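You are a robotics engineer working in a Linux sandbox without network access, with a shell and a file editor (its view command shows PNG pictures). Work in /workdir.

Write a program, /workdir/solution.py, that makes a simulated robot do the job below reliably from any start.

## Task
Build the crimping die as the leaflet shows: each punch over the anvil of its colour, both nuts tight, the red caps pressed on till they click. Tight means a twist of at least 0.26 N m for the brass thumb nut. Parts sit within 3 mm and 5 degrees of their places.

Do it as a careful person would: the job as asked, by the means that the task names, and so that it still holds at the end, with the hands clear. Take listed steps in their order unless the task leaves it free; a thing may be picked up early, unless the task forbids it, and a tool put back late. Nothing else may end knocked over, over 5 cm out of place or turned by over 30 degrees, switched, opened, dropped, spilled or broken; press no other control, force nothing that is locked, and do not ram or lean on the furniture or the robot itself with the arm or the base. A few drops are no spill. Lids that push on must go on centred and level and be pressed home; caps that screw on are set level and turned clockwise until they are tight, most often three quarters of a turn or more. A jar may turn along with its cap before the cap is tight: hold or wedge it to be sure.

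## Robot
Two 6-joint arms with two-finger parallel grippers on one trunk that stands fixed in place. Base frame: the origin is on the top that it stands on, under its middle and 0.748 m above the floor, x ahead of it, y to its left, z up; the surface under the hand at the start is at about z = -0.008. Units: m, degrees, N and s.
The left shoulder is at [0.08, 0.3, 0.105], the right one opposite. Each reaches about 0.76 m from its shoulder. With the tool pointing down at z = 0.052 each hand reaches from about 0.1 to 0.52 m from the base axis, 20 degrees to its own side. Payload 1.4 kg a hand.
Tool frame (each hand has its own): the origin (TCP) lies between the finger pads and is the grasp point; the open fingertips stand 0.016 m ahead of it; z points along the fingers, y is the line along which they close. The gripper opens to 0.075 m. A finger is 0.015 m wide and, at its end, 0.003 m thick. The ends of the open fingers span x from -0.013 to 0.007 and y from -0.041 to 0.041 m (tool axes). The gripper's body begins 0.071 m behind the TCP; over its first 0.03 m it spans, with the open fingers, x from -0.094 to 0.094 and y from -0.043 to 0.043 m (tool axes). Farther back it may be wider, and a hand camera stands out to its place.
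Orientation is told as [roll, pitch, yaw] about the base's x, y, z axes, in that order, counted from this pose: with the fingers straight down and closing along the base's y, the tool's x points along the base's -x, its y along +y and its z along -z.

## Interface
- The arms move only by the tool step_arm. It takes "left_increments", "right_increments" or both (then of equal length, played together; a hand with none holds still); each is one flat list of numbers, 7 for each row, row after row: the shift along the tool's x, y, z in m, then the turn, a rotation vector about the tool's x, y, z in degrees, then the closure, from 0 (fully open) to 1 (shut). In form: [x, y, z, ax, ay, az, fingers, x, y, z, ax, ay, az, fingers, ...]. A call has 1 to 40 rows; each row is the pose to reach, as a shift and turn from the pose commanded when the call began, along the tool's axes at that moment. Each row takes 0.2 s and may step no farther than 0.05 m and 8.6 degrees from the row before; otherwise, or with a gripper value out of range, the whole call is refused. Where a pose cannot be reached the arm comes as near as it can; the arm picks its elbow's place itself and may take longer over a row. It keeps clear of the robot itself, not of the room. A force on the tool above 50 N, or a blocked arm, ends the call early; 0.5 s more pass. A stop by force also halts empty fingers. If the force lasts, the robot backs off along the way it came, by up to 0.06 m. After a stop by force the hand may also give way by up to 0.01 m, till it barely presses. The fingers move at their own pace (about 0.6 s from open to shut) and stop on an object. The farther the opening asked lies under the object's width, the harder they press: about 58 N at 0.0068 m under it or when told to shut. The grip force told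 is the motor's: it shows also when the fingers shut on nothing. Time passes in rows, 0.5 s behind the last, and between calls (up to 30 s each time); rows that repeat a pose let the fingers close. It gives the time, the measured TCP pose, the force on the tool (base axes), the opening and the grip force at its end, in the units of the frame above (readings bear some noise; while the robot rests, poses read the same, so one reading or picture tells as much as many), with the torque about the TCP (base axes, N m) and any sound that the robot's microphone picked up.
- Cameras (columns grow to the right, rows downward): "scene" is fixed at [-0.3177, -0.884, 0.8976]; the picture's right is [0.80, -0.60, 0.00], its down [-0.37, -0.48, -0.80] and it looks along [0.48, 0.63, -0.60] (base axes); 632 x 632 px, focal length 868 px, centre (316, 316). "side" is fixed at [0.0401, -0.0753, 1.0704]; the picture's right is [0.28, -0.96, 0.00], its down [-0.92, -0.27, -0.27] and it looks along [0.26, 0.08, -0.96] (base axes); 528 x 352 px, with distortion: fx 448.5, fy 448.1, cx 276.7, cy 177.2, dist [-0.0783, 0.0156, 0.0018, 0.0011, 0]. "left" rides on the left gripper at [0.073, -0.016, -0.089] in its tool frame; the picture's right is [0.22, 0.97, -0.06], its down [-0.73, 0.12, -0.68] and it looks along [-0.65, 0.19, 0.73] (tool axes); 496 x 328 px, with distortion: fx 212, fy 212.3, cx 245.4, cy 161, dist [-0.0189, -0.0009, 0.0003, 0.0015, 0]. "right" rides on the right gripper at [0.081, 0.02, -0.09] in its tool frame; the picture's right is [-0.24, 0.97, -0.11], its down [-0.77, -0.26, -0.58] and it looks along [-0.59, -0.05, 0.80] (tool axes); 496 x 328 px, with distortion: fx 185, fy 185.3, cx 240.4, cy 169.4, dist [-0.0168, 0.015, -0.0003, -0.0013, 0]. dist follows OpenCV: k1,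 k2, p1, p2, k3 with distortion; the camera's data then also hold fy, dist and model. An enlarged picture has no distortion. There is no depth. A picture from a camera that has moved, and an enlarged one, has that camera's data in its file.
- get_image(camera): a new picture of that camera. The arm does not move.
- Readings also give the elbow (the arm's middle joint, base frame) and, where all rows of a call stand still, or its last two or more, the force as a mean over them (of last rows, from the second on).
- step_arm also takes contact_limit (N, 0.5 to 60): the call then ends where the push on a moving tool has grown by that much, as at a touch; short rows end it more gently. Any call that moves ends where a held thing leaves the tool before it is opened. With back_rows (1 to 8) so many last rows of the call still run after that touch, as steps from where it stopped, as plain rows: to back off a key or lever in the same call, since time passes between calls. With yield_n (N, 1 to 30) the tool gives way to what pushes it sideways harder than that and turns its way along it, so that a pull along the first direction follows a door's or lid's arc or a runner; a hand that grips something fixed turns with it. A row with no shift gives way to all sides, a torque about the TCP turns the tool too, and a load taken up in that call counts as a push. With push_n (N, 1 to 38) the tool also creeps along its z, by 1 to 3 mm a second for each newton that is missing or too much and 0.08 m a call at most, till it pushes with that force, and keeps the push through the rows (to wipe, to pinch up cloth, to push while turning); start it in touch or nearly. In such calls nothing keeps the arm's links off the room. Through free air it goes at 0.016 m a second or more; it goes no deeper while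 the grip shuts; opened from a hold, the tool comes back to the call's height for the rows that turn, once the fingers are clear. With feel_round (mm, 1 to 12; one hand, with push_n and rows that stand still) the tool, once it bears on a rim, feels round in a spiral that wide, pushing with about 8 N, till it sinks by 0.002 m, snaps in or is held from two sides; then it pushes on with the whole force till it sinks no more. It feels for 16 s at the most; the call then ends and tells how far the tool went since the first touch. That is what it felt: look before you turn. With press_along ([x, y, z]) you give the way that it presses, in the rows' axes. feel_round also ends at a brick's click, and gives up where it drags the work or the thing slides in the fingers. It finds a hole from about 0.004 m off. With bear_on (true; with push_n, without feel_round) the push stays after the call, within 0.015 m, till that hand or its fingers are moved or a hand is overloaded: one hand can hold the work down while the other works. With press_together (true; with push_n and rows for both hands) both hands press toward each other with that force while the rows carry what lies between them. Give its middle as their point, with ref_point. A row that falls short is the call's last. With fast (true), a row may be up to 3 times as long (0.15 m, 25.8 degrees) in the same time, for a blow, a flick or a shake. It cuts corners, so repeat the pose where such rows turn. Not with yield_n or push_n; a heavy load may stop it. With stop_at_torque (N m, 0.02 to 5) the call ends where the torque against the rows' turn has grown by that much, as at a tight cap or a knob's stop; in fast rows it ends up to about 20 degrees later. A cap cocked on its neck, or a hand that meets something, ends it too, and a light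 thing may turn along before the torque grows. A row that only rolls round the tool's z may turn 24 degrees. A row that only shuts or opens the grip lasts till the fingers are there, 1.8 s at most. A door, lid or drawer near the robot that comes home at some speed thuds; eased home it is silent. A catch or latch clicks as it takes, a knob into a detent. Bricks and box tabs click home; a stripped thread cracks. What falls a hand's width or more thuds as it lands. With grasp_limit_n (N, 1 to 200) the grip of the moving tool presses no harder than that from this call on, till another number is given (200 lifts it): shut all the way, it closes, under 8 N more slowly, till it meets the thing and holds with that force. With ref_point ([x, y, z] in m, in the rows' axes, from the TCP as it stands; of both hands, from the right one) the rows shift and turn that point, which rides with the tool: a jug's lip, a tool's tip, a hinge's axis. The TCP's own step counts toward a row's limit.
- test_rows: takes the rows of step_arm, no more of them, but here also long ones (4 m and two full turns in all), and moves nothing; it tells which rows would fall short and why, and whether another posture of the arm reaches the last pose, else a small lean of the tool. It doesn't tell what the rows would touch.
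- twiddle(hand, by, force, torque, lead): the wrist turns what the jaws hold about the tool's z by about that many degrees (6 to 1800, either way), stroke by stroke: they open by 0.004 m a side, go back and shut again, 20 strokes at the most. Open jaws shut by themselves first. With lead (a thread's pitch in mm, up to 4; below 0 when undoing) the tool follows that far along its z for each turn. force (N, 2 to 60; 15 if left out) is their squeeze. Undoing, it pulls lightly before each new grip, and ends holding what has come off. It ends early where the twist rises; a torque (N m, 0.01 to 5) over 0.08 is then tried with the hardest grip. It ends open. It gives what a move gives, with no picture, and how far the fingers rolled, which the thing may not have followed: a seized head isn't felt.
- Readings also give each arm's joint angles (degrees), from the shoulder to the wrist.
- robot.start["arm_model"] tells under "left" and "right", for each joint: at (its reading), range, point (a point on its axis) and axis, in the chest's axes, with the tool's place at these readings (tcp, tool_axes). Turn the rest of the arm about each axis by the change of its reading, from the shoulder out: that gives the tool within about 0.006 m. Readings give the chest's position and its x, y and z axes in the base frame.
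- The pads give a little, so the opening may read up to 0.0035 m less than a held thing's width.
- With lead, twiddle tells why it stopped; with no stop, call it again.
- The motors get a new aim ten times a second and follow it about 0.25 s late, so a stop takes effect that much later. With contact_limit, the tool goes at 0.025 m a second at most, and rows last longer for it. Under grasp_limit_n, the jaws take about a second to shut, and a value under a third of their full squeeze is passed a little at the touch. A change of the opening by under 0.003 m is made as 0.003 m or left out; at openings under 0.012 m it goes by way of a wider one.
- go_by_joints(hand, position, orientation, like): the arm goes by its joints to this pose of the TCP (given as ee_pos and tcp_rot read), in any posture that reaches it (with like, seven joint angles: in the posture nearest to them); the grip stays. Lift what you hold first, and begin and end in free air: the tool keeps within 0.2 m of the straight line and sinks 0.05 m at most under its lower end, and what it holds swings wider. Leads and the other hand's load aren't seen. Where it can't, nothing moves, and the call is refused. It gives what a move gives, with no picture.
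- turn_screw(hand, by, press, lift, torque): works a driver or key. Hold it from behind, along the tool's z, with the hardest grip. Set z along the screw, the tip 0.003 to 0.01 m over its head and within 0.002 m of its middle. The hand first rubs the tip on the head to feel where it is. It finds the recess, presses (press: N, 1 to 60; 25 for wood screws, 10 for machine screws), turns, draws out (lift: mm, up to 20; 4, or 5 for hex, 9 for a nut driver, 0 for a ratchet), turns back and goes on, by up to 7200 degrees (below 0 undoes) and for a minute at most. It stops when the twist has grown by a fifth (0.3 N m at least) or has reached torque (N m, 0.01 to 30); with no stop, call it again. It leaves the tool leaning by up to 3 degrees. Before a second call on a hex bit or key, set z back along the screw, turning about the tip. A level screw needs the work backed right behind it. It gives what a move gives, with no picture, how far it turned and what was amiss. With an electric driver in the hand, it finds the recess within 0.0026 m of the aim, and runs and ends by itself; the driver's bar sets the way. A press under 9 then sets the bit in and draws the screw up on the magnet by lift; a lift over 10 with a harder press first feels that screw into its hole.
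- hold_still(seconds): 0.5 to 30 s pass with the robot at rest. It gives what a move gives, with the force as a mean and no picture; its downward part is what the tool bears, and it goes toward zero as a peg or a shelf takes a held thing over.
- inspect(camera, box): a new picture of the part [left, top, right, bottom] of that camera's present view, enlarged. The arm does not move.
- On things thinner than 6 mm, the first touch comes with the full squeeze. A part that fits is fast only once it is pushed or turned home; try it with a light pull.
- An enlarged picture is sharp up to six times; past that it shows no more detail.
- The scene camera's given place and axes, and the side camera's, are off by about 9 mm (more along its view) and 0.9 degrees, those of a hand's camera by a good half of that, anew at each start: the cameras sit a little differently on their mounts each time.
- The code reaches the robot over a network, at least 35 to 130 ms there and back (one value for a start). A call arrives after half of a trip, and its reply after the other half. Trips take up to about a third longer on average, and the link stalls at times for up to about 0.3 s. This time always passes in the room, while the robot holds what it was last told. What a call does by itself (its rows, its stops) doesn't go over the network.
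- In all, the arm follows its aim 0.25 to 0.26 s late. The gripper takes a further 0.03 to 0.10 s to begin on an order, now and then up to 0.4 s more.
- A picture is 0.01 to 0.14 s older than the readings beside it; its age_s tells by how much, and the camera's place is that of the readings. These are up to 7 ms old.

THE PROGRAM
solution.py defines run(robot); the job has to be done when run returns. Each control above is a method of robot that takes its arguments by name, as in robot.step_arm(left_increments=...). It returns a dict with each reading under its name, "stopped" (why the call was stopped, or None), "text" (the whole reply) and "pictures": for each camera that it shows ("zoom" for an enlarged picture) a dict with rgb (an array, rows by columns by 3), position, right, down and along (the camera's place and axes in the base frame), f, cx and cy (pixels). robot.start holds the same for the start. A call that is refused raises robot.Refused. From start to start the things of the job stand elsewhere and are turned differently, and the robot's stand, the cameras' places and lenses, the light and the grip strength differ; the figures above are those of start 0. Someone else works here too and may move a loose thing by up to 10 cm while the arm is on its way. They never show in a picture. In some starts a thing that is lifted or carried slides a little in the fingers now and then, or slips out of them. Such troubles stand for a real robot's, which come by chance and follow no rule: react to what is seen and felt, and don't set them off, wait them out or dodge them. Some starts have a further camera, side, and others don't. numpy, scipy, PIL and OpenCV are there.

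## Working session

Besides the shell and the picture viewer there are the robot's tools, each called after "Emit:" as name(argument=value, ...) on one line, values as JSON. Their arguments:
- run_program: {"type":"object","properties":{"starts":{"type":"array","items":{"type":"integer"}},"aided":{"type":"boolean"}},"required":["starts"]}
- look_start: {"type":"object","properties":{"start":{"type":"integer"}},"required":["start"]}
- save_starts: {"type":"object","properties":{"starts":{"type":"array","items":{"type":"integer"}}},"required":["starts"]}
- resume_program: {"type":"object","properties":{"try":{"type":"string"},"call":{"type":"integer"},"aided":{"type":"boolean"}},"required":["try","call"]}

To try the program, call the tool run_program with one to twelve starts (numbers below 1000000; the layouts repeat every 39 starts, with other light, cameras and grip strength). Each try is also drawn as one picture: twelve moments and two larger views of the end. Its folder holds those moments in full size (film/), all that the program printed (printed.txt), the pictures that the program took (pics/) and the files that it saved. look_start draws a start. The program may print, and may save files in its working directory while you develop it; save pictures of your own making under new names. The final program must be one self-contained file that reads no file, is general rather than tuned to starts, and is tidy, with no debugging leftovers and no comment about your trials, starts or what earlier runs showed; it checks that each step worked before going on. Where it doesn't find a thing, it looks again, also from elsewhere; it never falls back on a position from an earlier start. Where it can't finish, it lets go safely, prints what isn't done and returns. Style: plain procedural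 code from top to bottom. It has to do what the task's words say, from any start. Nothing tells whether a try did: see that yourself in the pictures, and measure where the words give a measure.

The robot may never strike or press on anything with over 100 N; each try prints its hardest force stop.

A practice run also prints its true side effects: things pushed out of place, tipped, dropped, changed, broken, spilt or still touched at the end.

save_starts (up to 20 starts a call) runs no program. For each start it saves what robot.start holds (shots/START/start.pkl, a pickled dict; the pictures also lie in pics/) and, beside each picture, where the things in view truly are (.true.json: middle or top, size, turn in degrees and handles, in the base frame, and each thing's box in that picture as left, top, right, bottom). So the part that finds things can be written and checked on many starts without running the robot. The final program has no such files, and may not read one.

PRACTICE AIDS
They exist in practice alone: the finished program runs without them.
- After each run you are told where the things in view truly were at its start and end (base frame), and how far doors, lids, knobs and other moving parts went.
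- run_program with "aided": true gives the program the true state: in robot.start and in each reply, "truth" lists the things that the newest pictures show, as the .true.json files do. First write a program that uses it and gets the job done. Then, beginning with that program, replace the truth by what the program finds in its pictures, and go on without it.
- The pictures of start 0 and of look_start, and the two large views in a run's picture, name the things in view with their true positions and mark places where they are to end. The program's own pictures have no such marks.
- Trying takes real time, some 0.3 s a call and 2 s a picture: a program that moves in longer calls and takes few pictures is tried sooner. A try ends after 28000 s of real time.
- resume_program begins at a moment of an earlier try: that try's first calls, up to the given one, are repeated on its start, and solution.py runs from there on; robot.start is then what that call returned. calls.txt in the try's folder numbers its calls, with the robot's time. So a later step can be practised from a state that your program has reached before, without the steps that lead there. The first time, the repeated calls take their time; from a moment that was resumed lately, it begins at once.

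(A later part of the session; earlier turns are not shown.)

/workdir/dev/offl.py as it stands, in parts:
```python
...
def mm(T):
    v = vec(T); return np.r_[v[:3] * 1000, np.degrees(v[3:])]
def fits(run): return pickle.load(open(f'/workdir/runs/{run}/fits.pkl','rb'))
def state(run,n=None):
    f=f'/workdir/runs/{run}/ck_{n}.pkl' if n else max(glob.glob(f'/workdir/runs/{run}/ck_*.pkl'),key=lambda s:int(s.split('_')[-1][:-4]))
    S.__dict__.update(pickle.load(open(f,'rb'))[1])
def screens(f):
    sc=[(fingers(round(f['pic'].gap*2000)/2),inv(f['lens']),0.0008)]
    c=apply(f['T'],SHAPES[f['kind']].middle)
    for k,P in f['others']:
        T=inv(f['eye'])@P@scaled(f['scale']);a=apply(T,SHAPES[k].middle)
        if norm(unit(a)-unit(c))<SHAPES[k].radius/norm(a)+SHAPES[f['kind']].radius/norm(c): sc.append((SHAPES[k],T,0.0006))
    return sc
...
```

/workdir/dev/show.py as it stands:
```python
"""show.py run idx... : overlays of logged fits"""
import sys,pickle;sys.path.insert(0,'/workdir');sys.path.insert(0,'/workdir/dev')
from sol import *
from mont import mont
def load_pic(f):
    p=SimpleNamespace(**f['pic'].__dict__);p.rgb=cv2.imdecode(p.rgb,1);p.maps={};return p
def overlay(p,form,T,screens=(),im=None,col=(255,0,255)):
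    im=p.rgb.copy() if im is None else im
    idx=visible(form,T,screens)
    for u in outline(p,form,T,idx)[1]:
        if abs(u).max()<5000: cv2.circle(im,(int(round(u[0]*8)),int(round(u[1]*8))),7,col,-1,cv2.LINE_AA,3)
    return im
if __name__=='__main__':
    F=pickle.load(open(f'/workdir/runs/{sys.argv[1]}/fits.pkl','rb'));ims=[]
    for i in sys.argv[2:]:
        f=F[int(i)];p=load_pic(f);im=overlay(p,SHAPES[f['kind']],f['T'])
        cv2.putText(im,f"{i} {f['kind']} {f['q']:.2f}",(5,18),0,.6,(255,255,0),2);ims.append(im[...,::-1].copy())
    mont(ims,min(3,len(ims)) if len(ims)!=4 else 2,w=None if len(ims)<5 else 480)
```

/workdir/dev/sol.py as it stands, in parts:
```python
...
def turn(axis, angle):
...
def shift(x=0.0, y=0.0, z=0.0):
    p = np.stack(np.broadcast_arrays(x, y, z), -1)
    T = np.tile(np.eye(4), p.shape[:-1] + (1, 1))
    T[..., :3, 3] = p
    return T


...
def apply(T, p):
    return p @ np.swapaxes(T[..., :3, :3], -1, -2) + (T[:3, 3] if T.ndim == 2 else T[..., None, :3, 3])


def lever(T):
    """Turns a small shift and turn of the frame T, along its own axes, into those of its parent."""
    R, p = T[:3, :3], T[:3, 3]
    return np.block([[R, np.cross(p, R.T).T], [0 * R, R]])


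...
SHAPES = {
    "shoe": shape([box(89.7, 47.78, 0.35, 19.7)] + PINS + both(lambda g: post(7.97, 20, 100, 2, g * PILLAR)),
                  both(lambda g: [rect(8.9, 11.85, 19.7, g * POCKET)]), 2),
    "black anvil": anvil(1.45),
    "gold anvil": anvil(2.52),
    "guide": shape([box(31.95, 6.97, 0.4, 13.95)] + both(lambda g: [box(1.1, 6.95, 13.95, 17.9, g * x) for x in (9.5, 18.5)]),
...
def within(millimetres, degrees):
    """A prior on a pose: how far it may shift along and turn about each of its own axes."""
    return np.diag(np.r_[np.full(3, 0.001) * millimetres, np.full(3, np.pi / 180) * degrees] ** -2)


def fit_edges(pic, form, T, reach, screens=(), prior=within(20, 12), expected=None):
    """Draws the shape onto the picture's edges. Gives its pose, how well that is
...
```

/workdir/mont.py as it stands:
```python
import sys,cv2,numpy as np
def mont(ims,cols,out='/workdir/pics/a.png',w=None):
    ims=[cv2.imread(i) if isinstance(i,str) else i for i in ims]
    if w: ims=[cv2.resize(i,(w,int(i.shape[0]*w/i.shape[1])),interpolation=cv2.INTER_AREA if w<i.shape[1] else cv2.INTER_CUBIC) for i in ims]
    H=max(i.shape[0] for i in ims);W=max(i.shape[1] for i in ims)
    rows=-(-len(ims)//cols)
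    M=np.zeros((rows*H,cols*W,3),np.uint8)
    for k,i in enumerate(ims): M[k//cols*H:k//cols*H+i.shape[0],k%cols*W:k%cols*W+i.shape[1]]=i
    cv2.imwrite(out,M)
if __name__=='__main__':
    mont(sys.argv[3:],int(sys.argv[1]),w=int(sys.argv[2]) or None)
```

```bash
cd /workdir && cat dev/nuts.py; for k in "black anvil" "gold punch" "black punch" guide plate bridge; do echo "## $k"; python3 dev/nuts.py "$k" 032 033 | cut -c1-200 | head -24; done
```

```text
import sys,glob,re
for d in sorted(sum([glob.glob(f'/workdir/runs/{a}*') for a in sys.argv[2:]],[])):
    L=open(d+'/log.txt').read().split('\n');on=False
    for l in L:
        if ' JOB ' in l: on=sys.argv[1] in l;at=[];lean=re.search(r'lean (\d+)',l)[1]
        if on and '    at ' in l:
            v=[float(x) for x in re.findall(r'-?\d+\.?\d*(?:e-?\d+)?',l.split(' at ')[1])];at.append('(%.1f,%.1f) %.1f/%.1f'%tuple(v[:4]))
        if on and at and re.search(r'fit#\d+ (\w+ )?'+sys.argv[1]+' q',l):
            print(d[-11:].split('_')[-1][5:],'l'+lean,' '.join(at[3:]),'|',re.sub(r'\s+',' ',l.split(' q ')[1]));on=False
## black anvil
1 l0 (-0.1,-0.3) 3.5/1.0 (0.2,-0.1) -0.2/2.8 | 0.84 shown 0.87 [-0.23 -1.38 -0.12 -0.71 1.18 0.02]
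11 l7 (-0.6,-0.1) 5.9/0.7 (0.2,-0.6) 5.5/0.3 (-0.3,0.3) 5.8/0.6 (-0.3,0.2) 5.9/0.7 (-0.3,-0.8) 5.3/0.1 (0.4,-0.5) 3.5/-1.7 (0.1,-0.0) -0.4/-0.1 | 0.82 shown 0.78 [-0.12 0.61 -0.66 0.55 -0.02 -0.23]
2 l0 (-0.4,0.7) 6.1/3.2 (0.3,0.3) 3.7/0.8 (0.3,0.3) -0.1/2.8 | 0.79 shown 0.80 [ 0.17 -0.51 0.9 -0.44 -0.66 -0.35]
9 l7 (0.6,-0.6) 3.8/0.7 (0.3,-0.3) -1.2/1.5 | 0.87 shown 0.74 [-1.15 -1.03 -0.66 -0.05 0.44 0.34]
0 l7 (-0.1,0.2) 5.3/2.3 (0.1,-0.2) -0.5/3.8 | 0.88 shown 0.85 [ 0.74 -0.24 -0.51 0.41 0.02 0.38]
10 l7 (0.9,0.6) 6.7/1.3 (0.8,0.1) 7.1/1.8 (0.3,0.3) 5.7/0.4 (0.8,-0.1) -1.4/1.0 | 0.87 shown 0.84 [ 0.53 0.15 -0.95 0.36 0.08 0.11]
12 l7 (0.6,0.1) 3.3/1.5 (0.8,-0.2) -0.5/3.0 | 0.85 shown 0.79 [ 0.53 -1.64 -0.09 -1.46 -0.38 -0.15]
13 l14 (1.1,1.1) 6.3/2.5 (1.1,-1.1) 4.1/0.3 (0.9,-0.8) -0.8/1.4 | 0.90 shown 0.75 [ 0.18 -0.51 -0.39 0.13 0.48 -0.03]
17 l0 (-0.0,-0.9) 3.2/-0.1 (0.1,-0.6) -0.3/1.6 | 0.79 shown 0.88 [-0.09 0.72 0.21 0.93 0.42 0.22]
5 l0 (0.5,0.7) 3.5/0.2 (0.4,0.6) -0.1/2.1 | 0.76 shown 0.78 [ 0.54 0.53 -0.65 -0.57 -0.5 0.14]
6 l0 (-0.8,0.0) 4.1/1.6 (-0.2,-0.1) -0.1/3.5 | 0.81 shown 0.88 [ 0.15 -1.61 0.41 -1.74 0.09 0.1 ]
7 l7 (0.4,0.0) 3.5/1.3 (0.8,0.2) -1.0/2.3 | 0.85 shown 0.78 [ 0.17 0.84 -1.09 0.12 0.4 -0.03]
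## gold punch
1 l28 (0.1,-0.0) 24.4/-0.1 (-0.4,1.1) 0.0/1.4 | 0.86 shown 0.64 [-0.48 -0.98 0.46 -1.48 0.41 0.14]
11 l14 (-0.0,-0.1) 25.1/-1.9 (-0.2,-0.4) -0.1/-1.1 | 0.87 shown 0.59 [ 0.21 0.26 -0.22 0.17 -0.32 -0.47]
2 l14 (-1.2,0.7) 25.7/-2.2 (-0.5,-0.5) -0.9/-2.6 | 0.95 shown 0.45 [ 0.95 -0.87 -1.85 0.07 -1.48 -0.07]
9 l0 (-0.3,0.1) 28.8/1.2 (0.7,-0.3) 28.4/0.9 (0.4,-0.2) 28.5/1.0 (-0.2,1.3) 28.4/0.8 (-0.3,-0.7) 28.6/1.0 (0.7,0.4) 27.6/0.0 (-1.1,0.1) -1.4/0.4 | 0.92 shown 0.53 [ 1.38 0.37 -0.16 0.35 -1.24 -0.66]
0 l21 (-0.1,0.0) 27.4/-1.1 (0.1,1.3) -0.5/-0.1 | 0.89 shown 0.44 [ 0.32 0.21 -0.76 0.08 -0.84 -0.07]
10 l10 (0.2,0.5) 28.1/-0.5 (-4.4,1.9) 27.1/18.5 (-4.0,2.7) 28.2/1.1 (0.6,0.0) 41.8/-1.3 (0.5,0.2) 33.0/-3.4 (0.2,-0.4) 36.0/-2.0 (0.3,0.1) 28.9/-0.1 (0.1,-0.5) 28.7/-0.3 (0.3,-0.9) 28.9/-0.1 (0.4,0.2)
12 l7 (-0.4,0.5) 24.9/-1.0 (-0.9,0.3) -1.8/-0.8 | 0.89 shown 0.50 [ 1.53 0.96 -0.95 0.56 -2.58 -0.49]
13 l7 (-1.1,-0.7) 23.8/-1.0 (-0.8,0.3) -0.1/2.1 | 0.93 shown 0.50 [ 0.09 0.07 -0.81 -0.16 -1.38 0.26]
5 l21 (-0.1,0.4) 27.1/-3.2 (-0.6,-0.1) 0.2/-2.3 | 0.96 shown 0.56 [-0.92 -0.33 -0.26 0.39 0.09 -0.15]
7 l7 (0.6,0.1) 25.0/-0.0 (-1.2,-0.4) -1.5/1.3 | 0.94 shown 0.50 [-0.51 -0.18 -2.83 -0.18 -0.88 0.4 ]
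## black punch
1 l14 (-0.2,0.5) 24.2/-0.3 (-0.7,0.4) -0.9/0.5 | 0.76 shown 0.65 [ 1.28 0.19 0.07 -0.18 -1.72 0.13]
11 l14 (-0.4,0.1) 23.8/-3.0 (-0.8,-0.1) -0.4/-1.1 | 0.90 shown 0.56 [ 1.06 -0.14 -0.08 0.16 -1.1 -0.49]
2 l7 (-0.5,0.3) 22.6/-1.3 (0.5,-0.4) -1.8/-0.5 | 0.91 shown 0.51 [-2.29 0.22 -0.31 0.3 2.41 0.09]
9 l7 (-1.3,0.2) 25.8/-1.7 (-0.7,0.5) -1.2/0.3 | 0.90 shown 0.50 [ 1.56 0.49 -0.26 0.24 -1.73 -0.22]
0 l7 (0.1,-0.6) 26.3/-3.1 (-0.9,-0.4) -1.0/-1.7 | 0.89 shown 0.51 [ 1.15 -1.19 -0.41 0.13 -2.1 -0.06]
10 l7 (-0.1,0.0) 25.9/-4.2 (0.4,-0.7) -0.9/-2.4 | 0.87 shown 0.58 [-2.3 -0.83 -0.08 0.47 2.52 0.32]
12 l14 (0.1,0.1) 25.2/-1.0 (-0.9,0.8) -0.7/1.7 | 0.88 shown 0.51 [-0.72 0.55 0.25 0.82 0.15 -0.04]
13 l14 (0.6,-0.8) 26.6/1.3 (-0.2,-0.2) -1.0/1.6 | 0.85 shown 0.50 [ 0.77 -0.69 -0.01 0.39 0.22 0.05]
5 l10 (-0.5,0.5) 26.4/-0.3 (0.1,0.1) -1.4/0.3 | 0.92 shown 0.67 [ 0.9 2.74 -0.06 1.96 -0.88 0.26]
6 l0 (-0.5,-1.2) 24.7/-0.4 (0.7,0.4) -1.6/0.9 | 0.83 shown 0.62 [-3.9 0.47 0.77 1.1 3.37 0.2 ]
7 l0 (-0.1,-0.2) 24.3/-0.1 (-1.3,0.4) -1.4/0.6 | 0.90 shown 0.48 [-0.34 -0.05 -2.61 0.32 -0.51 -0.23]
## guide
1 l14 (-0.2,-0.2) 3.7/0.2 (-0.2,-0.1) 0.2/2.4 | 0.75 shown 0.74 [-0.07 -0.04 -0.54 -0.3 -0.1 -0.23]
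11 l14 (0.3,1.0) 7.5/1.1 (-0.0,-0.0) 6.5/0.1 (-0.4,0.6) 7.8/1.4 (-0.4,0.1) 7.3/0.9 (-0.1,-0.5) 5.2/-1.2 (-0.3,-0.5) -0.3/0.5 | 0.87 shown 0.86 [-0.33 -0.58 -0.52 -0.03 -0.03 0.15]
2 l14 (0.2,0.9) 8.0/5.9 (-0.9,0.0) 4.8/2.8 (-0.5,0.3) 0.3/5.1 | 0.84 shown 0.76 [-0.24 1.02 -0.65 0.19 -0.2 -0.02]
9 l14 (-0.1,-0.4) 5.4/2.0 (-0.3,-0.2) 0.1/4.2 | 0.85 shown 0.89 [-0.26 -0.3 -0.15 0.04 0.24 -0.03]
0 l14 (-0.4,0.3) 8.4/5.7 (-0.0,0.2) 8.4/5.7 (0.6,0.3) 8.6/5.9 (-0.2,-0.1) 5.8/3.1 (-0.3,-0.3) -0.1/5.0 | 0.87 shown 0.86 [ 0.58 -0.17 -0.39 0.44 -0.23 -0.11]
10 l14 (0.7,-0.1) 8.5/6.6 (0.0,0.5) 5.8/3.8 (0.8,-0.8) 0.5/6.3 | 0.84 shown 1.00 [ 0.48 0.84 0.07 0.32 -0.09 0.01]
12 l14 (0.8,0.3) 7.4/4.1 (-0.1,0.3) 4.7/1.3 (1.1,0.0) 0.1/3.3 | 0.81 shown 0.89 [-0.07 -0.04 -0.18 0.19 -0.19 0.36]
13 l14 (1.1,1.6) 8.4/3.1 (0.1,0.3) 5.3/-0.0 (0.0,0.1) -0.1/1.8 | 0.82 shown 0.86 [-0.87 1.72 -0.18 0.45 0.02 0.06]
5 l14 (0.6,-0.2) 5.5/1.5 (-0.5,-0.4) -0.2/3.3 | 0.83 shown 0.86 [-0.61 -0.11 -0.39 0.35 0.1 -0.25]
6 l14 (-0.7,-0.3) 3.9/1.5 (-0.3,-0.1) 0.2/3.7 | 0.83 shown 0.91 [-0.17 0.34 -0.38 0.45 -0.03 0.26]
7 l0 (-0.0,-0.7) 7.0/2.8 (-0.4,-0.6) 5.8/1.6 (0.5,-1.0) -0.6/3.0 | 0.84 shown 0.87 [-0.56 0.71 -0.98 -0. 0.14 -0.14]
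## plate
1 l0 (0.1,0.1) 23.3/-2.2 (0.4,0.5) 0.2/-0.1 | 0.95 shown 0.79 [ 1.2 -0.06 0.93 -0.04 -0.51 -0.02]
11 l28 (1.2,-0.1) 20.1/-17.3 (1.1,0.3) 0.5/-16.9 | 0.90 shown 0.77 [ 2.27 -0.31 -0.87 0.24 -0.33 0.18]
2 l0 (0.3,0.9) 24.6/-2.1 (-0.0,0.5) 22.1/-4.6 (0.7,0.7) -0.6/-0.6 | 0.93 shown 0.80 [-0.78 0.37 1.23 -0.14 0.48 0.27]
9 l0 (-0.6,0.3) 24.5/-3.9 (-1.0,0.3) -0.1/-1.3 | 0.96 shown 0.79 [-0.46 -0.43 0.94 -0.27 -0.36 0.22]
0 l0 (-0.4,0.5) 26.1/-3.5 (-0.5,0.4) 0.7/-1.1 | 0.95 shown 0.92 [ 0.81 0.03 -0.03 0.28 -0.41 0.16]
10 l7 (0.1,-0.2) 25.2/-9.4 (-0.9,-0.3) 0.7/-7.0 | 0.90 shown 0.80 [-1.91 0.01 0.09 -0.14 0.23 0.11]
12 l14 (0.2,-0.3) 24.1/-4.3 (0.2,-0.4) -0.2/-1.5 | 0.93 shown 0.75 [ 1.95 -0.39 1.1 -0.23 -0.29 -0.22]
13 l14 (0.4,-0.0) 23.9/-2.6 (0.9,-0.5) 0.2/-0.3 | 0.94 shown 0.79 [ 1.63 -0.76 0.57 -0.11 -0.04 -0.03]
5 l0 (-0.4,0.5) 24.3/-2.7 (-0.4,-0.1) -0.2/1.0 | 0.91 shown 0.91 [ 0.24 -0.16 0.28 -0.38 -0.99 0.35]
6 l0 (-0.2,0.1) 23.6/-2.1 (-0.6,-0.2) 0.5/2.0 | 0.91 shown 0.82 [-0.66 -0.38 0.79 -0.21 0.29 0.02]
7 l0 (0.2,-0.4) 24.1/-2.5 (0.8,-0.5) 0.1/-0.4 | 0.96 shown 0.89 [ 1.24 -0.62 0.37 0.15 -0.39 -0.09]
## bridge
1 l7 (0.6,0.1) 20.9/-1.9 (0.4,-0.1) 1.1/-1.7 | 0.86 shown 0.70 [-0.88 -0.37 -1.21 -0.07 1.09 0.16]
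11 l14 (0.6,-0.0) 20.2/-7.0 (0.5,0.4) 0.9/-6.2 | 0.88 shown 0.85 [ 0.41 0.65 -2.02 0.44 0.67 0.06]
2 l7 (-0.4,-0.2) 19.9/-5.1 (-0.4,-0.4) 0.9/-4.1 | 0.78 shown 0.80 [ 0.88 -0.63 -1.19 -0.4 -0.6 -0.25]
9 l0 (0.8,0.5) 23.4/-2.9 (0.3,-0.2) -1.1/-2.7 | 0.79 shown 0.81 [-1.3 -0.14 -2.48 0.44 0.81 0.01]
0 l7 (0.2,0.1) 22.2/-6.0 (-0.3,-0.4) -0.8/-4.2 | 0.81 shown 0.72 [-0.54 0.23 -2.34 0.53 0.7 0.2 ]
10 l7 (-0.3,-0.4) 22.1/-8.9 (0.7,0.2) -0.2/-6.4 | 0.88 shown 0.80 [ 1.87 0.26 -2.02 0.41 -0.8 0.08]
12 l7 (-0.5,0.3) 24.1/-2.2 (0.1,0.1) 23.8/-2.5 (-0.1,-0.2) 23.6/-2.7 (-0.2,-0.1) 23.2/-3.1 (-0.3,-0.2) 22.8/-3.5 (0.2,0.4) 21.8/-4.5 (0.5,0.2) -1.2/-3.3 | 0.74 shown 0.88 [ 0.78 0.52 -0.9 1.15 -0.14 -
13 l0 (-0.0,0.2) 20.9/-3.3 (0.4,0.1) -0.9/-1.2 | 0.84 shown 0.81 [-0.32 0.46 -1.4 0.19 0.43 0.23]
5 l7 (0.6,1.1) 22.4/-3.2 (0.6,0.5) -0.6/-2.1 | 0.90 shown 0.71 [-0.83 -0.02 -2. -1.71 1.04 0.06]
7 l0 (-0.3,0.0) 23.2/-0.5 (0.2,0.0) 23.1/-0.6 (-0.7,0.2) 21.0/-2.7 (-0.7,0.2) -1.4/-1.2 | 0.81 shown 0.80 [-1.12 -0.14 -2.82 -0.54 1.24 0.16]
```

```bash
cd /workdir && cat dev/offl.py; grep -n "gold punch" runs/033_start10/log.txt | head -5; awk '/JOB gold punch/{p=1} /JOB bridge/{p=0} p' runs/033_start10/log.txt | cut -c1-150 | head -70; sed -n 1,127p src/b_shapes.py | grep -n -A6 -i '"plate"\|def plate' | head -40
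```

```text
import sys,pickle,glob;sys.path[:0]=['/workdir','/workdir/dev']
from sol import *
from show import load_pic,overlay
from mont import mont
np.set_printoptions(suppress=True,precision=2,linewidth=170)
def mm(T):
    v = vec(T); return np.r_[v[:3] * 1000, np.degrees(v[3:])]
def fits(run): return pickle.load(open(f'/workdir/runs/{run}/fits.pkl','rb'))
def state(run,n=None):
    f=f'/workdir/runs/{run}/ck_{n}.pkl' if n else max(glob.glob(f'/workdir/runs/{run}/ck_*.pkl'),key=lambda s:int(s.split('_')[-1][:-4]))
    S.__dict__.update(pickle.load(open(f,'rb'))[1])
def screens(f):
    sc=[(fingers(round(f['pic'].gap*2000)/2),inv(f['lens']),0.0008)]
    c=apply(f['T'],SHAPES[f['kind']].middle)
    for k,P in f['others']:
        T=inv(f['eye'])@P@scaled(f['scale']);a=apply(T,SHAPES[k].middle)
        if norm(unit(a)-unit(c))<SHAPES[k].radius/norm(a)+SHAPES[f['kind']].radius/norm(c): sc.append((SHAPES[k],T,0.0006))
    return sc
def resid_pic(f,k=2,gain=15):
    p=load_pic(f);form=SHAPES[f['kind']];idx=visible(form,f['T'],screens(f));P,u,n,l=outline(p,form,f['T'],idx);o,w=edge_offsets(p,u,n,2.5)
    im=cv2.resize(p.rgb,None,fx=k,fy=k,interpolation=cv2.INTER_CUBIC)[...,::-1].copy()
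    for a,b,c,d in zip(u,n,o,w):
        if inside(p,a): A=(a+.5)*k-.5;cv2.line(im,tuple(A.round().astype(int).tolist()),tuple((A+b*c*gain).round().astype(int).tolist()),(255,0,255) if d>.5 else (0,255,255),1)
    return im
5:242 FOUND ['block(428,-167,-84) 0.98', 'collar(141,225,88) 0.97', 'collar(274,328,140) 0.93', 'nut(265,-212,61) 0.91', 'gold anvil(430,267,-178) 0.90', 'guide(215,15,85) 0.88', 'black punch(115,-112,159) 0.88', 'cap(357,-372,77) 0.85', 'black anvil(429,361,-118) 0.85', 'gold punch(289,-271,167) 0.83', 'nut(367,-244,158) 0.82', 'cap(491,-306,28) 0.77', 'bridge(175,-141,76) 0.74', 'plate(330,215,-77) 0.71', 'spring(358,357,89) 0.64', 'spring(286,378,157) 0.61'] missing []
169:496 CHECKPOINT before gold punch
170:496 JOB gold punch(289,-271,167) right cost 2.3 width 22.6 lean 10 [  1.  14. 111.  64.   5. -16.]
171:499   fit#82 gold punch q 0.77 shown 1.00 [-0.02  1.66 -1.24 -0.34  0.53  0.48]
172:501   fit#83 gold punch q 0.75 shown 1.00 [ 0.5   0.11 -0.55 -0.39  0.56  0.06]
496 JOB gold punch(289,-271,167) right cost 2.3 width 22.6 lean 10 [  1.  14. 111.  64.   5. -16.]
499   fit#82 gold punch q 0.77 shown 1.00 [-0.02  1.66 -1.24 -0.34  0.53  0.48]
501   fit#83 gold punch q 0.75 shown 1.00 [ 0.5   0.11 -0.55 -0.39  0.56  0.06]
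507   fit#84 gold punch held q 0.83 shown 0.71 [ 0.51 -0.46  0.03 -0.27 -0.04 -0.27]
508   width 0.0217 52.3
510   fit#85 shoe q 0.96 shown 0.37 [-1.   -0.64 -0.15  0.03  0.21 -0.02]
511   fit#86 gold punch held q 0.92 shown 0.70 [ 0.09 -0.5  -0.22 -0.32  0.09 -0.25]
512    at [ 1.45 -0.55 40.08] lag -3.0 [2.9, 1.9, 0.4] 0.0217
513   fit#87 gold punch held q 0.90 shown 0.70 [-0.04 -0.47 -0.11 -0.32  0.16 -0.19]
514   fit#88 shoe q 0.94 shown 0.36 [ 0.28 -0.17  0.7  -0.07  0.18 -0.12]
514   fit#89 plate q 0.69 shown 0.53 [-0.21  0.23 -0.12  0.02  0.07 -0.  ]
515   fit#90 plate q 0.81 shown 0.12 [-0.09  0.05  0.04 -0.01 -0.02  0.03]
516    at [-1.69 -1.57 33.82] lag -4.3 [-3.7, -2.3, -3.6] 0.0217
517    at [-0.2   0.12 39.35] lag 0.2 [-3.1, -1.9, -2.0] 0.0217
518    at [ 0.22  0.5  28.05] lag -0.5 [1.4, 1.3, 1.6] 0.0217
519   FAILED slide_home
519    at [-4.38  1.88 27.07] lag 18.5 [1.6, -0.5, 8.4] 0.0217
520    at [-4.02  2.69 28.17] lag 1.1 [4.3, 2.4, 2.1] 0.0217
523   fit#91 shoe q 0.95 shown 0.37 [-0.08 -0.36 -0.59 -0.06 -0.11  0.01]
524   fit#92 gold punch held q 0.89 shown 0.71 [-0.39 -0.4   0.36 -0.25  0.25 -0.2 ]
525    at [ 0.55  0.01 41.77] lag -1.3 [3.4, 0.5, 2.3] 0.0217
526   fit#93 gold punch held q 0.91 shown 0.70 [ 0.37 -0.45 -0.3  -0.29 -0.27 -0.14]
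527   fit#94 shoe q 0.92 shown 0.36 [-0.35  0.32  0.3  -0.1   0.2  -0.  ]
527   fit#95 plate q 0.71 shown 0.54 [-0.06  0.05 -0.1   0.04  0.07 -0.05]
528   fit#96 plate q 0.79 shown 0.13 [-0.08  0.01  0.03 -0.02 -0.03  0.05]
529    at [ 0.5   0.24 33.05] lag -3.4 [2.7, 1.3, 0.4] 0.0217
530    at [ 0.25 -0.42 36.04] lag -2.0 [0.9, 0.7, -0.1] 0.0217
531    at [ 0.26  0.15 28.92] lag -0.1 [1.9, 1.3, 1.4] 0.0217
532    at [ 0.08 -0.5  28.72] lag -0.3 [1.5, 1.2, 1.2] 0.0217
533    at [ 0.34 -0.91 28.92] lag -0.1 [1.2, 0.7, 1.8] 0.0217
534    at [ 0.39  0.16 28.61] lag -0.4 [-1.4, -1.1, 0.4] 0.0217
537   FAILED slide_home
537    at [-15.58  11.32  25.72] lag 56.1 [0.0, -3.2, 20.2] 0.0217
538    at [-15.33  11.54  29.35] lag 3.5 [-4.8, -1.5, -0.4] 0.0214
541   fit#97 shoe q 0.96 shown 0.38 [ 0.8  -0.15 -0.49 -0.05 -0.12  0.01]
542   fit#98 gold punch held q 0.91 shown 0.70 [ 0.01 -0.49  0.17 -0.32 -0.14 -0.16]
543    at [-0.04 -0.83 40.99] lag -2.1 [3.5, 0.9, 1.6] 0.0214
544   fit#99 gold punch held q 0.86 shown 0.71 [-0.35 -0.38  0.1  -0.25  0.41 -0.07]
545   fit#100 shoe q 0.96 shown 0.37 [-0.69 -0.07  0.24 -0.12  0.05  0.03]
545   fit#101 plate q 0.87 shown 0.55 [ 0.24 -0.13 -0.33  0.03 -0.01  0.29]
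546   fit#102 plate q 0.82 shown 0.13 [-0.08  0.2   0.24 -0.02 -0.01 -0.1 ]
547    at [ 0.47  0.76 34.75] lag -2.5 [1.5, 0.7, -0.1] 0.0214
548    at [-0.04 -0.15 33.55] lag -4.0 [3.1, -0.1, -0.3] 0.0214
549    at [-0.11  0.03 27.23] lag -2.6 [1.1, 1.8, 0.1] 0.0214
551    at [ 1.82 -0.   -0.37] lag -1.7 [2.5, 2.0, 0.3] 0.0214
554   fit#103 gold punch q 0.91 shown 0.46 [-0.09 -0.6  -2.16 -0.37  2.03 -0.4 ]
554 CHECKPOINT before bridge
86:    "plate": shape([box(83.83, 19.8, 0.35, 15.7)] + both(lambda g: post(2.95, 16, 42, 1, g * STUD)),
87-                   both(lambda g: [ring(8.7, 15.7, g * PILLAR), rect(5.6, 7.57, 15.7, g * POCKET)]), 1.5),
88-    "black punch": punch(2.9),
89-    "gold punch": punch(3.95),
90-    "bridge": shape([box(45.9, 13.9, 12.1, 17.85), cone(4, 4, 18, 24, ends=(0, 0)), cone(9, 9, 24.2, 27.6)]
91-                    + both(lambda g: [box(9.9, 13.9, 0.3, 12.1, g * STUD, ends=(1, 0))]),
92-                    both(lambda g: [ring(3.65, 17.85, g * STUD)])),
--
108:    downs = [(0, -1, 0)] + [(-1, 0, 0)] * (kind not in ROUND + ("plate", "bridge"))
109-    for down in [] if kind == "shoe" else downs + [(0, 0, 1)] * (kind not in ("collar", "spring") and "anvil" not in kind):
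110-        face = faces[np.argmax(faces[:, :3] @ down / -(faces @ np.r_[form.middle, 1]))]
111-        axis = np.cross(face[:3], [0, 0, -1]) + [1e-6, 0, 0]
112-        rest = shift(z=-face[3]) @ unvec(np.r_[0, 0, 0, unit(axis) * np.arccos(np.clip(-face[2], -1, 1))])
113-        rests.append(shift(*-apply(rest, form.middle)[:2]) @ rest)
114-    return rests
```

```bash
cd /workdir && cat > dev/pl.py <<'E'
from offl import *
import os
rows=[]
for run in sorted(os.path.basename(d) for a in sys.argv[1:] for d in glob.glob(f'/workdir/runs/{a}*')):
    try: F=fits(run)
    except Exception: continue
    if len(F)<80: continue
    state(run)
    for i,f in enumerate(F):
        if f['kind']=='plate' and not f['held'] and F[i-1]['kind']=='shoe' and F[i-1]['call']==f['call']:
            p=load_pic(f);sc=screens(f);form=SHAPES['plate']
            nom=F[i-1]['T']@shift(z=0.072)
            if (inv(nom)@f['T'])[0,0]<0: nom=nom@turn(2,np.pi)
            pm=p.f/norm(apply(nom,form.middle))
            g=fit_edges(p,form,nom,4+0.002*pm,sc,within([.3,.3,2],[1,1,.4]),nom)
            a,b=mm(inv(nom)@f['T']),mm(inv(nom)@g.T)
            rows.append(np.r_[f['q'],g.quality,a,b])
            if run[:3]=='033' and run[-2:] in('10','12','t5'): print(run,i,'%.2f %.2f'%(f['q'],g.quality),a,b)
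rows=np.array(rows);print(len(rows),rows.mean(0),rows.std(0),rows.min(0),rows.max(0),sep='\n')
E
cd dev && python3 pl.py 032 033
```

```text
033_start10 79 0.89 0.89 [-0.38 -0.2   0.11 -0.07  0.35 -0.08] [-0.23 -0.09 -0.16  0.14  0.31 -0.1 ]
033_start10 89 0.69 0.91 [-0.96 -0.24  0.55 -0.1   0.27 -0.17] [-0.32 -0.34 -0.96  0.89 -0.17  0.17]
033_start10 95 0.71 0.92 [-1.1  -0.14  0.49 -0.08  0.32 -0.19] [-0.4  -0.34 -1.17  0.54 -0.23  0.18]
033_start10 101 0.87 0.91 [-0.94 -0.25  0.19 -0.07  0.28  0.16] [-0.45 -0.31 -0.89  0.24 -0.11  0.2 ]
033_start10 111 0.97 0.85 [-1.13 -0.24  0.55 -0.04  0.32  0.15] [-0.23 -0.11  0.91  0.38 -0.16  0.15]
033_start10 126 0.85 0.91 [-0.36 -0.22  0.46  0.11  0.3  -0.12] [ 0.03 -0.22 -0.19  1.2   0.1  -0.07]
033_start10 131 0.91 0.92 [-0.65 -0.34 -0.1  -0.41  0.34 -0.02] [-0.42 -0.28 -0.77 -0.99  0.2   0.02]
033_start10 140 0.83 0.84 [-0.38 -0.31 -0.49 -0.27  0.22 -0.33] [-0.25  0.   -0.7   1.29 -0.12 -0.38]
033_start10 145 0.96 0.96 [-0.18  0.04 -0.49  0.07  0.11 -0.55] [ 0.   -0.03 -0.85 -0.01 -0.39 -0.48]
033_start12 79 0.71 0.95 [ 1.59 -0.61  0.84 -0.38 -0.42 -0.39] [ 0.37 -0.24 -0.54  0.25  0.1  -0.28]
033_start12 89 0.91 0.90 [ 1.36 -0.58  0.95 -0.49 -0.44 -0.31] [ 0.51 -0.22  0.22  0.09 -0.23 -0.29]
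033_start12 103 0.95 0.76 [ 1.23 -0.82  1.13 -0.22 -0.38 -0.13] [-0.03 -0.13 -0.82  0.22  0.31  0.16]
033_start12 113 0.86 0.93 [ 0.36 -0.41  0.88 -0.5  -0.37 -0.4 ] [ 0.21 -0.11 -0.12 -0.65 -0.01 -0.29]
033_start12 118 0.70 0.80 [-0.19  0.27  0.62 -0.11 -0.28  0.27] [-0.18  0.08 -0.75  2.31  0.44 -0.1 ]
033_start12 127 0.92 0.82 [-0.21 -0.21  0.41 -0.27 -0.28 -0.48] [ 0.16 -0.39  1.23 -0.93 -1.01 -0.51]
033_start12 132 0.71 0.98 [ 0.02 -0.19  0.32  0.38 -0.18  0.01] [-0.28 -0.24 -0.61  1.72  0.29 -0.01]
033_start5 79 0.81 0.85 [ 0.79  0.1   0.15  0.17 -0.79  0.09] [ 0.66  0.13 -0.34  0.95 -0.2  -0.08]
033_start5 89 0.94 0.95 [ 0.19  0.38 -0.12  0.17 -0.34 -0.07] [ 0.08  0.15 -0.37  0.07 -0.04 -0.29]
033_start5 99 0.90 0.91 [ 0.15  0.56 -0.09  0.13 -0.32 -0.09] [ 0.13  0.25  1.38 -0.98  0.04 -0.02]
033_start5 109 0.94 0.94 [ 0.07  0.64  0.47  0.08 -0.43 -0.01] [ 0.16  0.68  1.15 -0.05 -0.54  0.04]
033_start5 114 0.90 0.89 [ 0.06  0.1  -0.06  0.33 -0.31 -0.07] [ 0.05  0.15 -0.1   0.6  -0.17 -0.12]
033_start5 123 0.94 0.94 [ 0.39  0.05 -0.35 -0.17 -0.34 -0.16] [ 0.36 -0.06 -0.64 -1.01 -0.19 -0.13]
033_start5 128 0.94 0.95 [-0.35  0.15 -0.17  0.02 -0.27 -0.01] [-0.12  0.22 -0.16  0.27  0.19 -0.17]
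72
[ 0.89  0.91  0.21 -0.17  0.41 -0.04 -0.15 -0.13  0.07 -0.12  0.01  0.2  -0.02 -0.12]
[0.08 0.05 0.64 0.3  0.48 0.27 0.25 0.19 0.3  0.2  0.73 0.78 0.33 0.2 ]
[ 0.68  0.69 -1.2  -0.82 -0.49 -0.57 -0.79 -0.55 -0.7  -0.57 -1.17 -2.02 -1.01 -0.52]
[0.99 0.99 1.59 0.64 1.21 0.54 0.41 0.27 0.66 0.68 1.53 2.32 0.73 0.23]
```

```bash
cd /workdir && cat > dev/pl.py <<'E'
from offl import *
import os
rows=[]
for run in sorted(os.path.basename(d) for a in sys.argv[1:] for d in glob.glob(f'/workdir/runs/{a}*')):
    try: F=fits(run)
    except Exception: continue
    if len(F)<80: continue
    state(run)
    for i,f in enumerate(F):
        if f['kind']=='plate' and not f['held'] and F[i-1]['kind']=='shoe' and F[i-1]['call']==f['call']:
            p=load_pic(f);sc=screens(f);form=SHAPES['plate']
            nom=F[i-1]['T']@shift(z=0.072)
            if (inv(nom)@f['T'])[0,0]<0: nom=nom@turn(2,np.pi)
            pm=p.f/norm(apply(nom,form.middle))
            arm=lever(shift(z=-0.008))
            gs=[fit_edges(p,form,nom@shift(z=z),4+0.0008*pm,sc,within([.35,.35,1.5],[1.5,.5,.4]),nom@shift(z=z)) for z in(-.001,0,.001)]
            g=max(gs,key=lambda g:g.quality)
            a,b=mm(inv(nom)@f['T']),mm(inv(nom)@g.T)
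            d=(apply(inv(nom)@g.T,np.array([0,0,.042]))-apply(inv(nom)@f['T'],np.array([0,0,.042])))*1000
            rows.append(np.r_[f['q'],g.quality,b,d])
            if run[:3]=='033' and run[-2:] in('10','12','t0'): print(run,i,'%.2f'%f['q'],np.array([g.quality for g in gs]),b,d)
rows=np.array(rows);print(len(rows),rows.mean(0),rows.std(0),rows.min(0),rows.max(0),sep='\n')
E
cd dev && python3 pl.py 032 033
```

```text
033_start0 87 0.95 [0.95 0.95 0.95] [ 0.5  -0.24  0.37  0.53 -0.22  0.12] [ 0.03 -0.1   0.13]
033_start0 97 0.88 [0.9  0.9  0.91] [ 0.42 -0.09  0.07  0.23 -0.22  0.06] [-0.07  0.06 -0.28]
033_start0 107 0.98 [0.9 0.9 0.9] [ 0.08 -0.06  0.49  0.8  -0.09 -0.07] [-0.75 -0.41  0.01]
033_start0 117 0.90 [0.91 0.91 0.9 ] [ 0.54 -0.23 -0.45 -0.66  0.15  0.15] [ 0.19  0.43 -0.84]
033_start0 130 0.89 [0.94 0.83 0.84] [-0.13  0.19 -1.05  0.36 -0.12  0.1 ] [-0.92  0.19 -2.05]
033_start0 135 0.87 [0.95 0.96 0.96] [ 0.18 -0.45 -0.3   0.63  0.03 -0.1 ] [-0.06 -0.55 -0.72]
033_start10 79 0.89 [0.9 0.9 0.9] [-0.23 -0.1  -0.08  0.14  0.26 -0.11] [ 0.09 -0.06 -0.19]
033_start10 89 0.69 [0.9 0.9 0.9] [-0.34 -0.27 -0.95  1.29 -0.1   0.14] [ 0.34 -1.05 -1.51]
033_start10 95 0.71 [0.92 0.9  0.89] [-0.44 -0.36 -1.22  0.55 -0.16  0.16] [ 0.31 -0.68 -1.71]
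033_start10 101 0.87 [0.92 0.91 0.9 ] [-0.48 -0.35 -0.97  0.15 -0.09  0.2 ] [ 0.19 -0.25 -1.16]
033_start10 111 0.97 [0.86 0.85 0.84] [-0.21 -0.07  0.48  0.59  0.12  0.13] [ 0.78 -0.29 -0.07]
033_start10 126 0.85 [0.89 0.89 0.9 ] [ 0.04 -0.2  -0.23  1.38  0.07 -0.07] [ 0.24 -0.92 -0.7 ]
033_start10 131 0.91 [0.93 0.93 0.93] [-0.43 -0.3  -0.74 -1.05  0.18  0.01] [ 0.1   0.51 -0.65]
033_start10 140 0.83 [0.85 0.84 0.84] [-0.28  0.02 -0.83  1.53 -0.1  -0.4 ] [-0.13 -0.99 -0.36]
033_start10 145 0.96 [0.96 0.96 0.96] [-0.04 -0.03 -0.8  -0.02 -0.27 -0.49] [-0.14 -0.   -0.31]
033_start12 79 0.71 [0.96 0.96 0.96] [ 0.44 -0.23 -0.6   0.27  0.05 -0.3 ] [-0.8  -0.1  -1.44]
033_start12 89 0.91 [0.87 0.86 0.86] [-0.23  0.15 -0.98  0.15  0.16 -0.08] [-1.15  0.25 -1.93]
033_start12 103 0.95 [0.96 0.89 0.9 ] [-0.02  0.   -1.1  -0.08  0.03 -0.04] [-0.95  0.73 -2.23]
033_start12 113 0.86 [0.93 0.93 0.93] [ 0.21 -0.14 -0.08 -0.69  0.01 -0.28] [ 0.13  0.41 -0.96]
033_start12 118 0.70 [0.79 0.79 0.81] [-0.06  0.19 -0.53  2.55  0.36 -0.06] [ 0.6  -2.03 -1.2 ]
033_start12 127 0.92 [0.9  0.91 0.89] [-0.22 -0.26 -0.36 -1.2  -0.45 -0.46] [-0.14  0.63 -0.77]
033_start12 132 0.71 [0.98 0.98 0.98] [-0.46 -0.24 -0.77  1.89  0.02  0.07] [-0.33 -1.16 -1.12]
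72
[ 0.89  0.91  0.03 -0.11 -0.13  0.23 -0.01 -0.12 -0.08 -0.13 -0.54]
[0.08 0.05 0.33 0.18 0.65 0.9  0.19 0.19 0.41 0.62 0.7 ]
[ 0.68  0.69 -0.83 -0.58 -1.22 -2.25 -0.45 -0.49 -1.2  -2.26 -2.23]
[0.99 0.99 0.76 0.29 1.37 2.55 0.4  0.21 0.83 1.73 1.22]
```

```bash
cd /workdir && cat > dev/pl.py <<'E'
from offl import *
import os
rows=[]
for run in sorted(os.path.basename(d) for a in sys.argv[1:] for d in glob.glob(f'/workdir/runs/{a}*')):
    try: F=fits(run)
    except Exception: continue
    if len(F)<80: continue
    state(run)
    for i,f in enumerate(F):
        if f['kind']=='plate' and not f['held'] and F[i-1]['kind']=='shoe' and F[i-1]['call']==f['call']:
            p=load_pic(f);sc=screens(f);form=SHAPES['plate']
            nom=F[i-1]['T']@shift(z=0.072)
            if (inv(nom)@f['T'])[0,0]<0: nom=nom@turn(2,np.pi)
            pm=p.f/norm(apply(nom,form.middle))
            out=[];tops=[]
            for pr,starts in [(within([.35,.35,1.5],[1.5,.5,.4]),[(-1,0),(0,0),(1,0)]),(within([.6,.4,1.5],[1.5,.5,.4]),[(-1,0),(0,0),(1,0)]),(within([.6,.4,1],[1,.4,.4]),[(z,t) for z in(-.8,.8) for t in(-1.5,0,1.5)]),(within([.4,.3,1],[1,.3,.4]),[(z,t) for z in(-.8,.8) for t in(-1.5,0,1.5)])]:
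                gs=[]
                for z,t in starts:
                    e=nom@shift(z=z/1000)@turn(0,np.radians(t));gs.append(fit_edges(p,form,e,4+0.0008*pm,sc,pr,e))
                g=max(gs,key=lambda g:g.quality);out.append(g.quality);tops.append(apply(inv(nom)@g.T,np.array([0,0,.042]))*1000-[0,0,42])
            rows.append(np.r_[f['q'],out,tops[0]-tops[2],tops[3]-tops[2]])
            if min(out)<.83 or np.ptp(out)>.05 or f['q']>out[2]+.04: print(run,i,'%.2f'%f['q'],np.array(out),mm(inv(nom)@g.T),tops[0],tops[2])
rows=np.array(rows);print(len(rows),rows.mean(0).round(3).tolist(),rows.std(0),rows.min(0),rows.max(0),sep='\n')
E
cd dev && python3 pl.py 032 033
```

```text
032_start1 127 0.73 [0.69 0.69 0.77 0.76] [-0.15 -0.02  0.08  0.2   0.06 -0.32] [-0.2   0.52 -0.1 ] [-0.11 -0.17 -0.03]
032_start2 112 0.95 [0.85 0.96 0.96 0.85] [-0.07 -0.33  1.28 -0.45  0.01  0.02] [ 0.02 -0.5   1.  ] [-1.12 -0.22  1.06]
032_start9 103 0.97 [0.87 0.98 0.98 0.89] [ 0.28 -0.28  0.79 -0.29 -0.09  0.03] [-0.03 -0.44  1.29] [0.83 0.09 1.38]
032_start9 118 0.68 [0.81 0.81 0.82 0.81] [-0.53  0.08 -1.18  2.31  0.04 -0.38] [-0.51 -1.71 -1.2 ] [-0.54 -1.6  -1.22]
032_start9 132 0.74 [0.83 0.83 0.87 0.88] [ 0.21  0.3   1.91 -2.72 -0.19 -0.3 ] [-0.48 -1.14 -0.05] [0.08 2.24 1.99]
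033_start0 107 0.98 [0.9  0.9  0.92 0.92] [ 0.07  0.1   0.14  1.51 -0.1  -0.03] [ 0.01 -0.65  0.49] [-0.03 -1.04  0.05]
033_start10 111 0.97 [0.86 0.97 0.96 0.92] [-0.68 -0.11  0.91  0.4  -0.08  0.16] [-0.12 -0.5   0.47] [-0.91 -1.09  0.45]
033_start12 89 0.91 [0.87 0.89 0.96 0.92] [ 0.67 -0.2   0.25  0.3  -0.14 -0.3 ] [-0.11  0.03 -0.98] [ 0.97 -0.37  0.81]
033_start12 118 0.70 [0.81 0.84 0.85 0.85] [-0.73  0.   -1.19  2.39  0.09 -0.03] [ 0.2  -1.68 -0.57] [-0.75 -1.74 -1.28]
033_start5 109 0.94 [0.85 0.84 0.88 0.88] [ 0.17  0.2   0.71 -2.03 -0.04 -0.03] [-0.3   0.31 -0.81] [0.21 1.66 0.93]
033_start7 137 0.68 [0.82 0.82 0.83 0.84] [ 0.06 -0.19 -0.72 -1.41 -0.01 -0.28] [ 0.16  1.24 -0.6 ] [ 0.1   0.9  -0.63]
72
[0.888, 0.913, 0.918, 0.927, 0.924, -0.026, -0.108, -0.085, 0.007, -0.02, 0.007]
[0.08 0.05 0.05 0.04 0.04 0.3  0.5  0.47 0.2  0.16 0.22]
[ 0.68  0.69  0.69  0.77  0.76 -1.08 -3.39 -2.04 -0.61 -0.92 -0.59]
[0.99 0.99 0.99 0.99 0.99 1.14 0.69 0.71 1.05 0.69 0.9 ]
```

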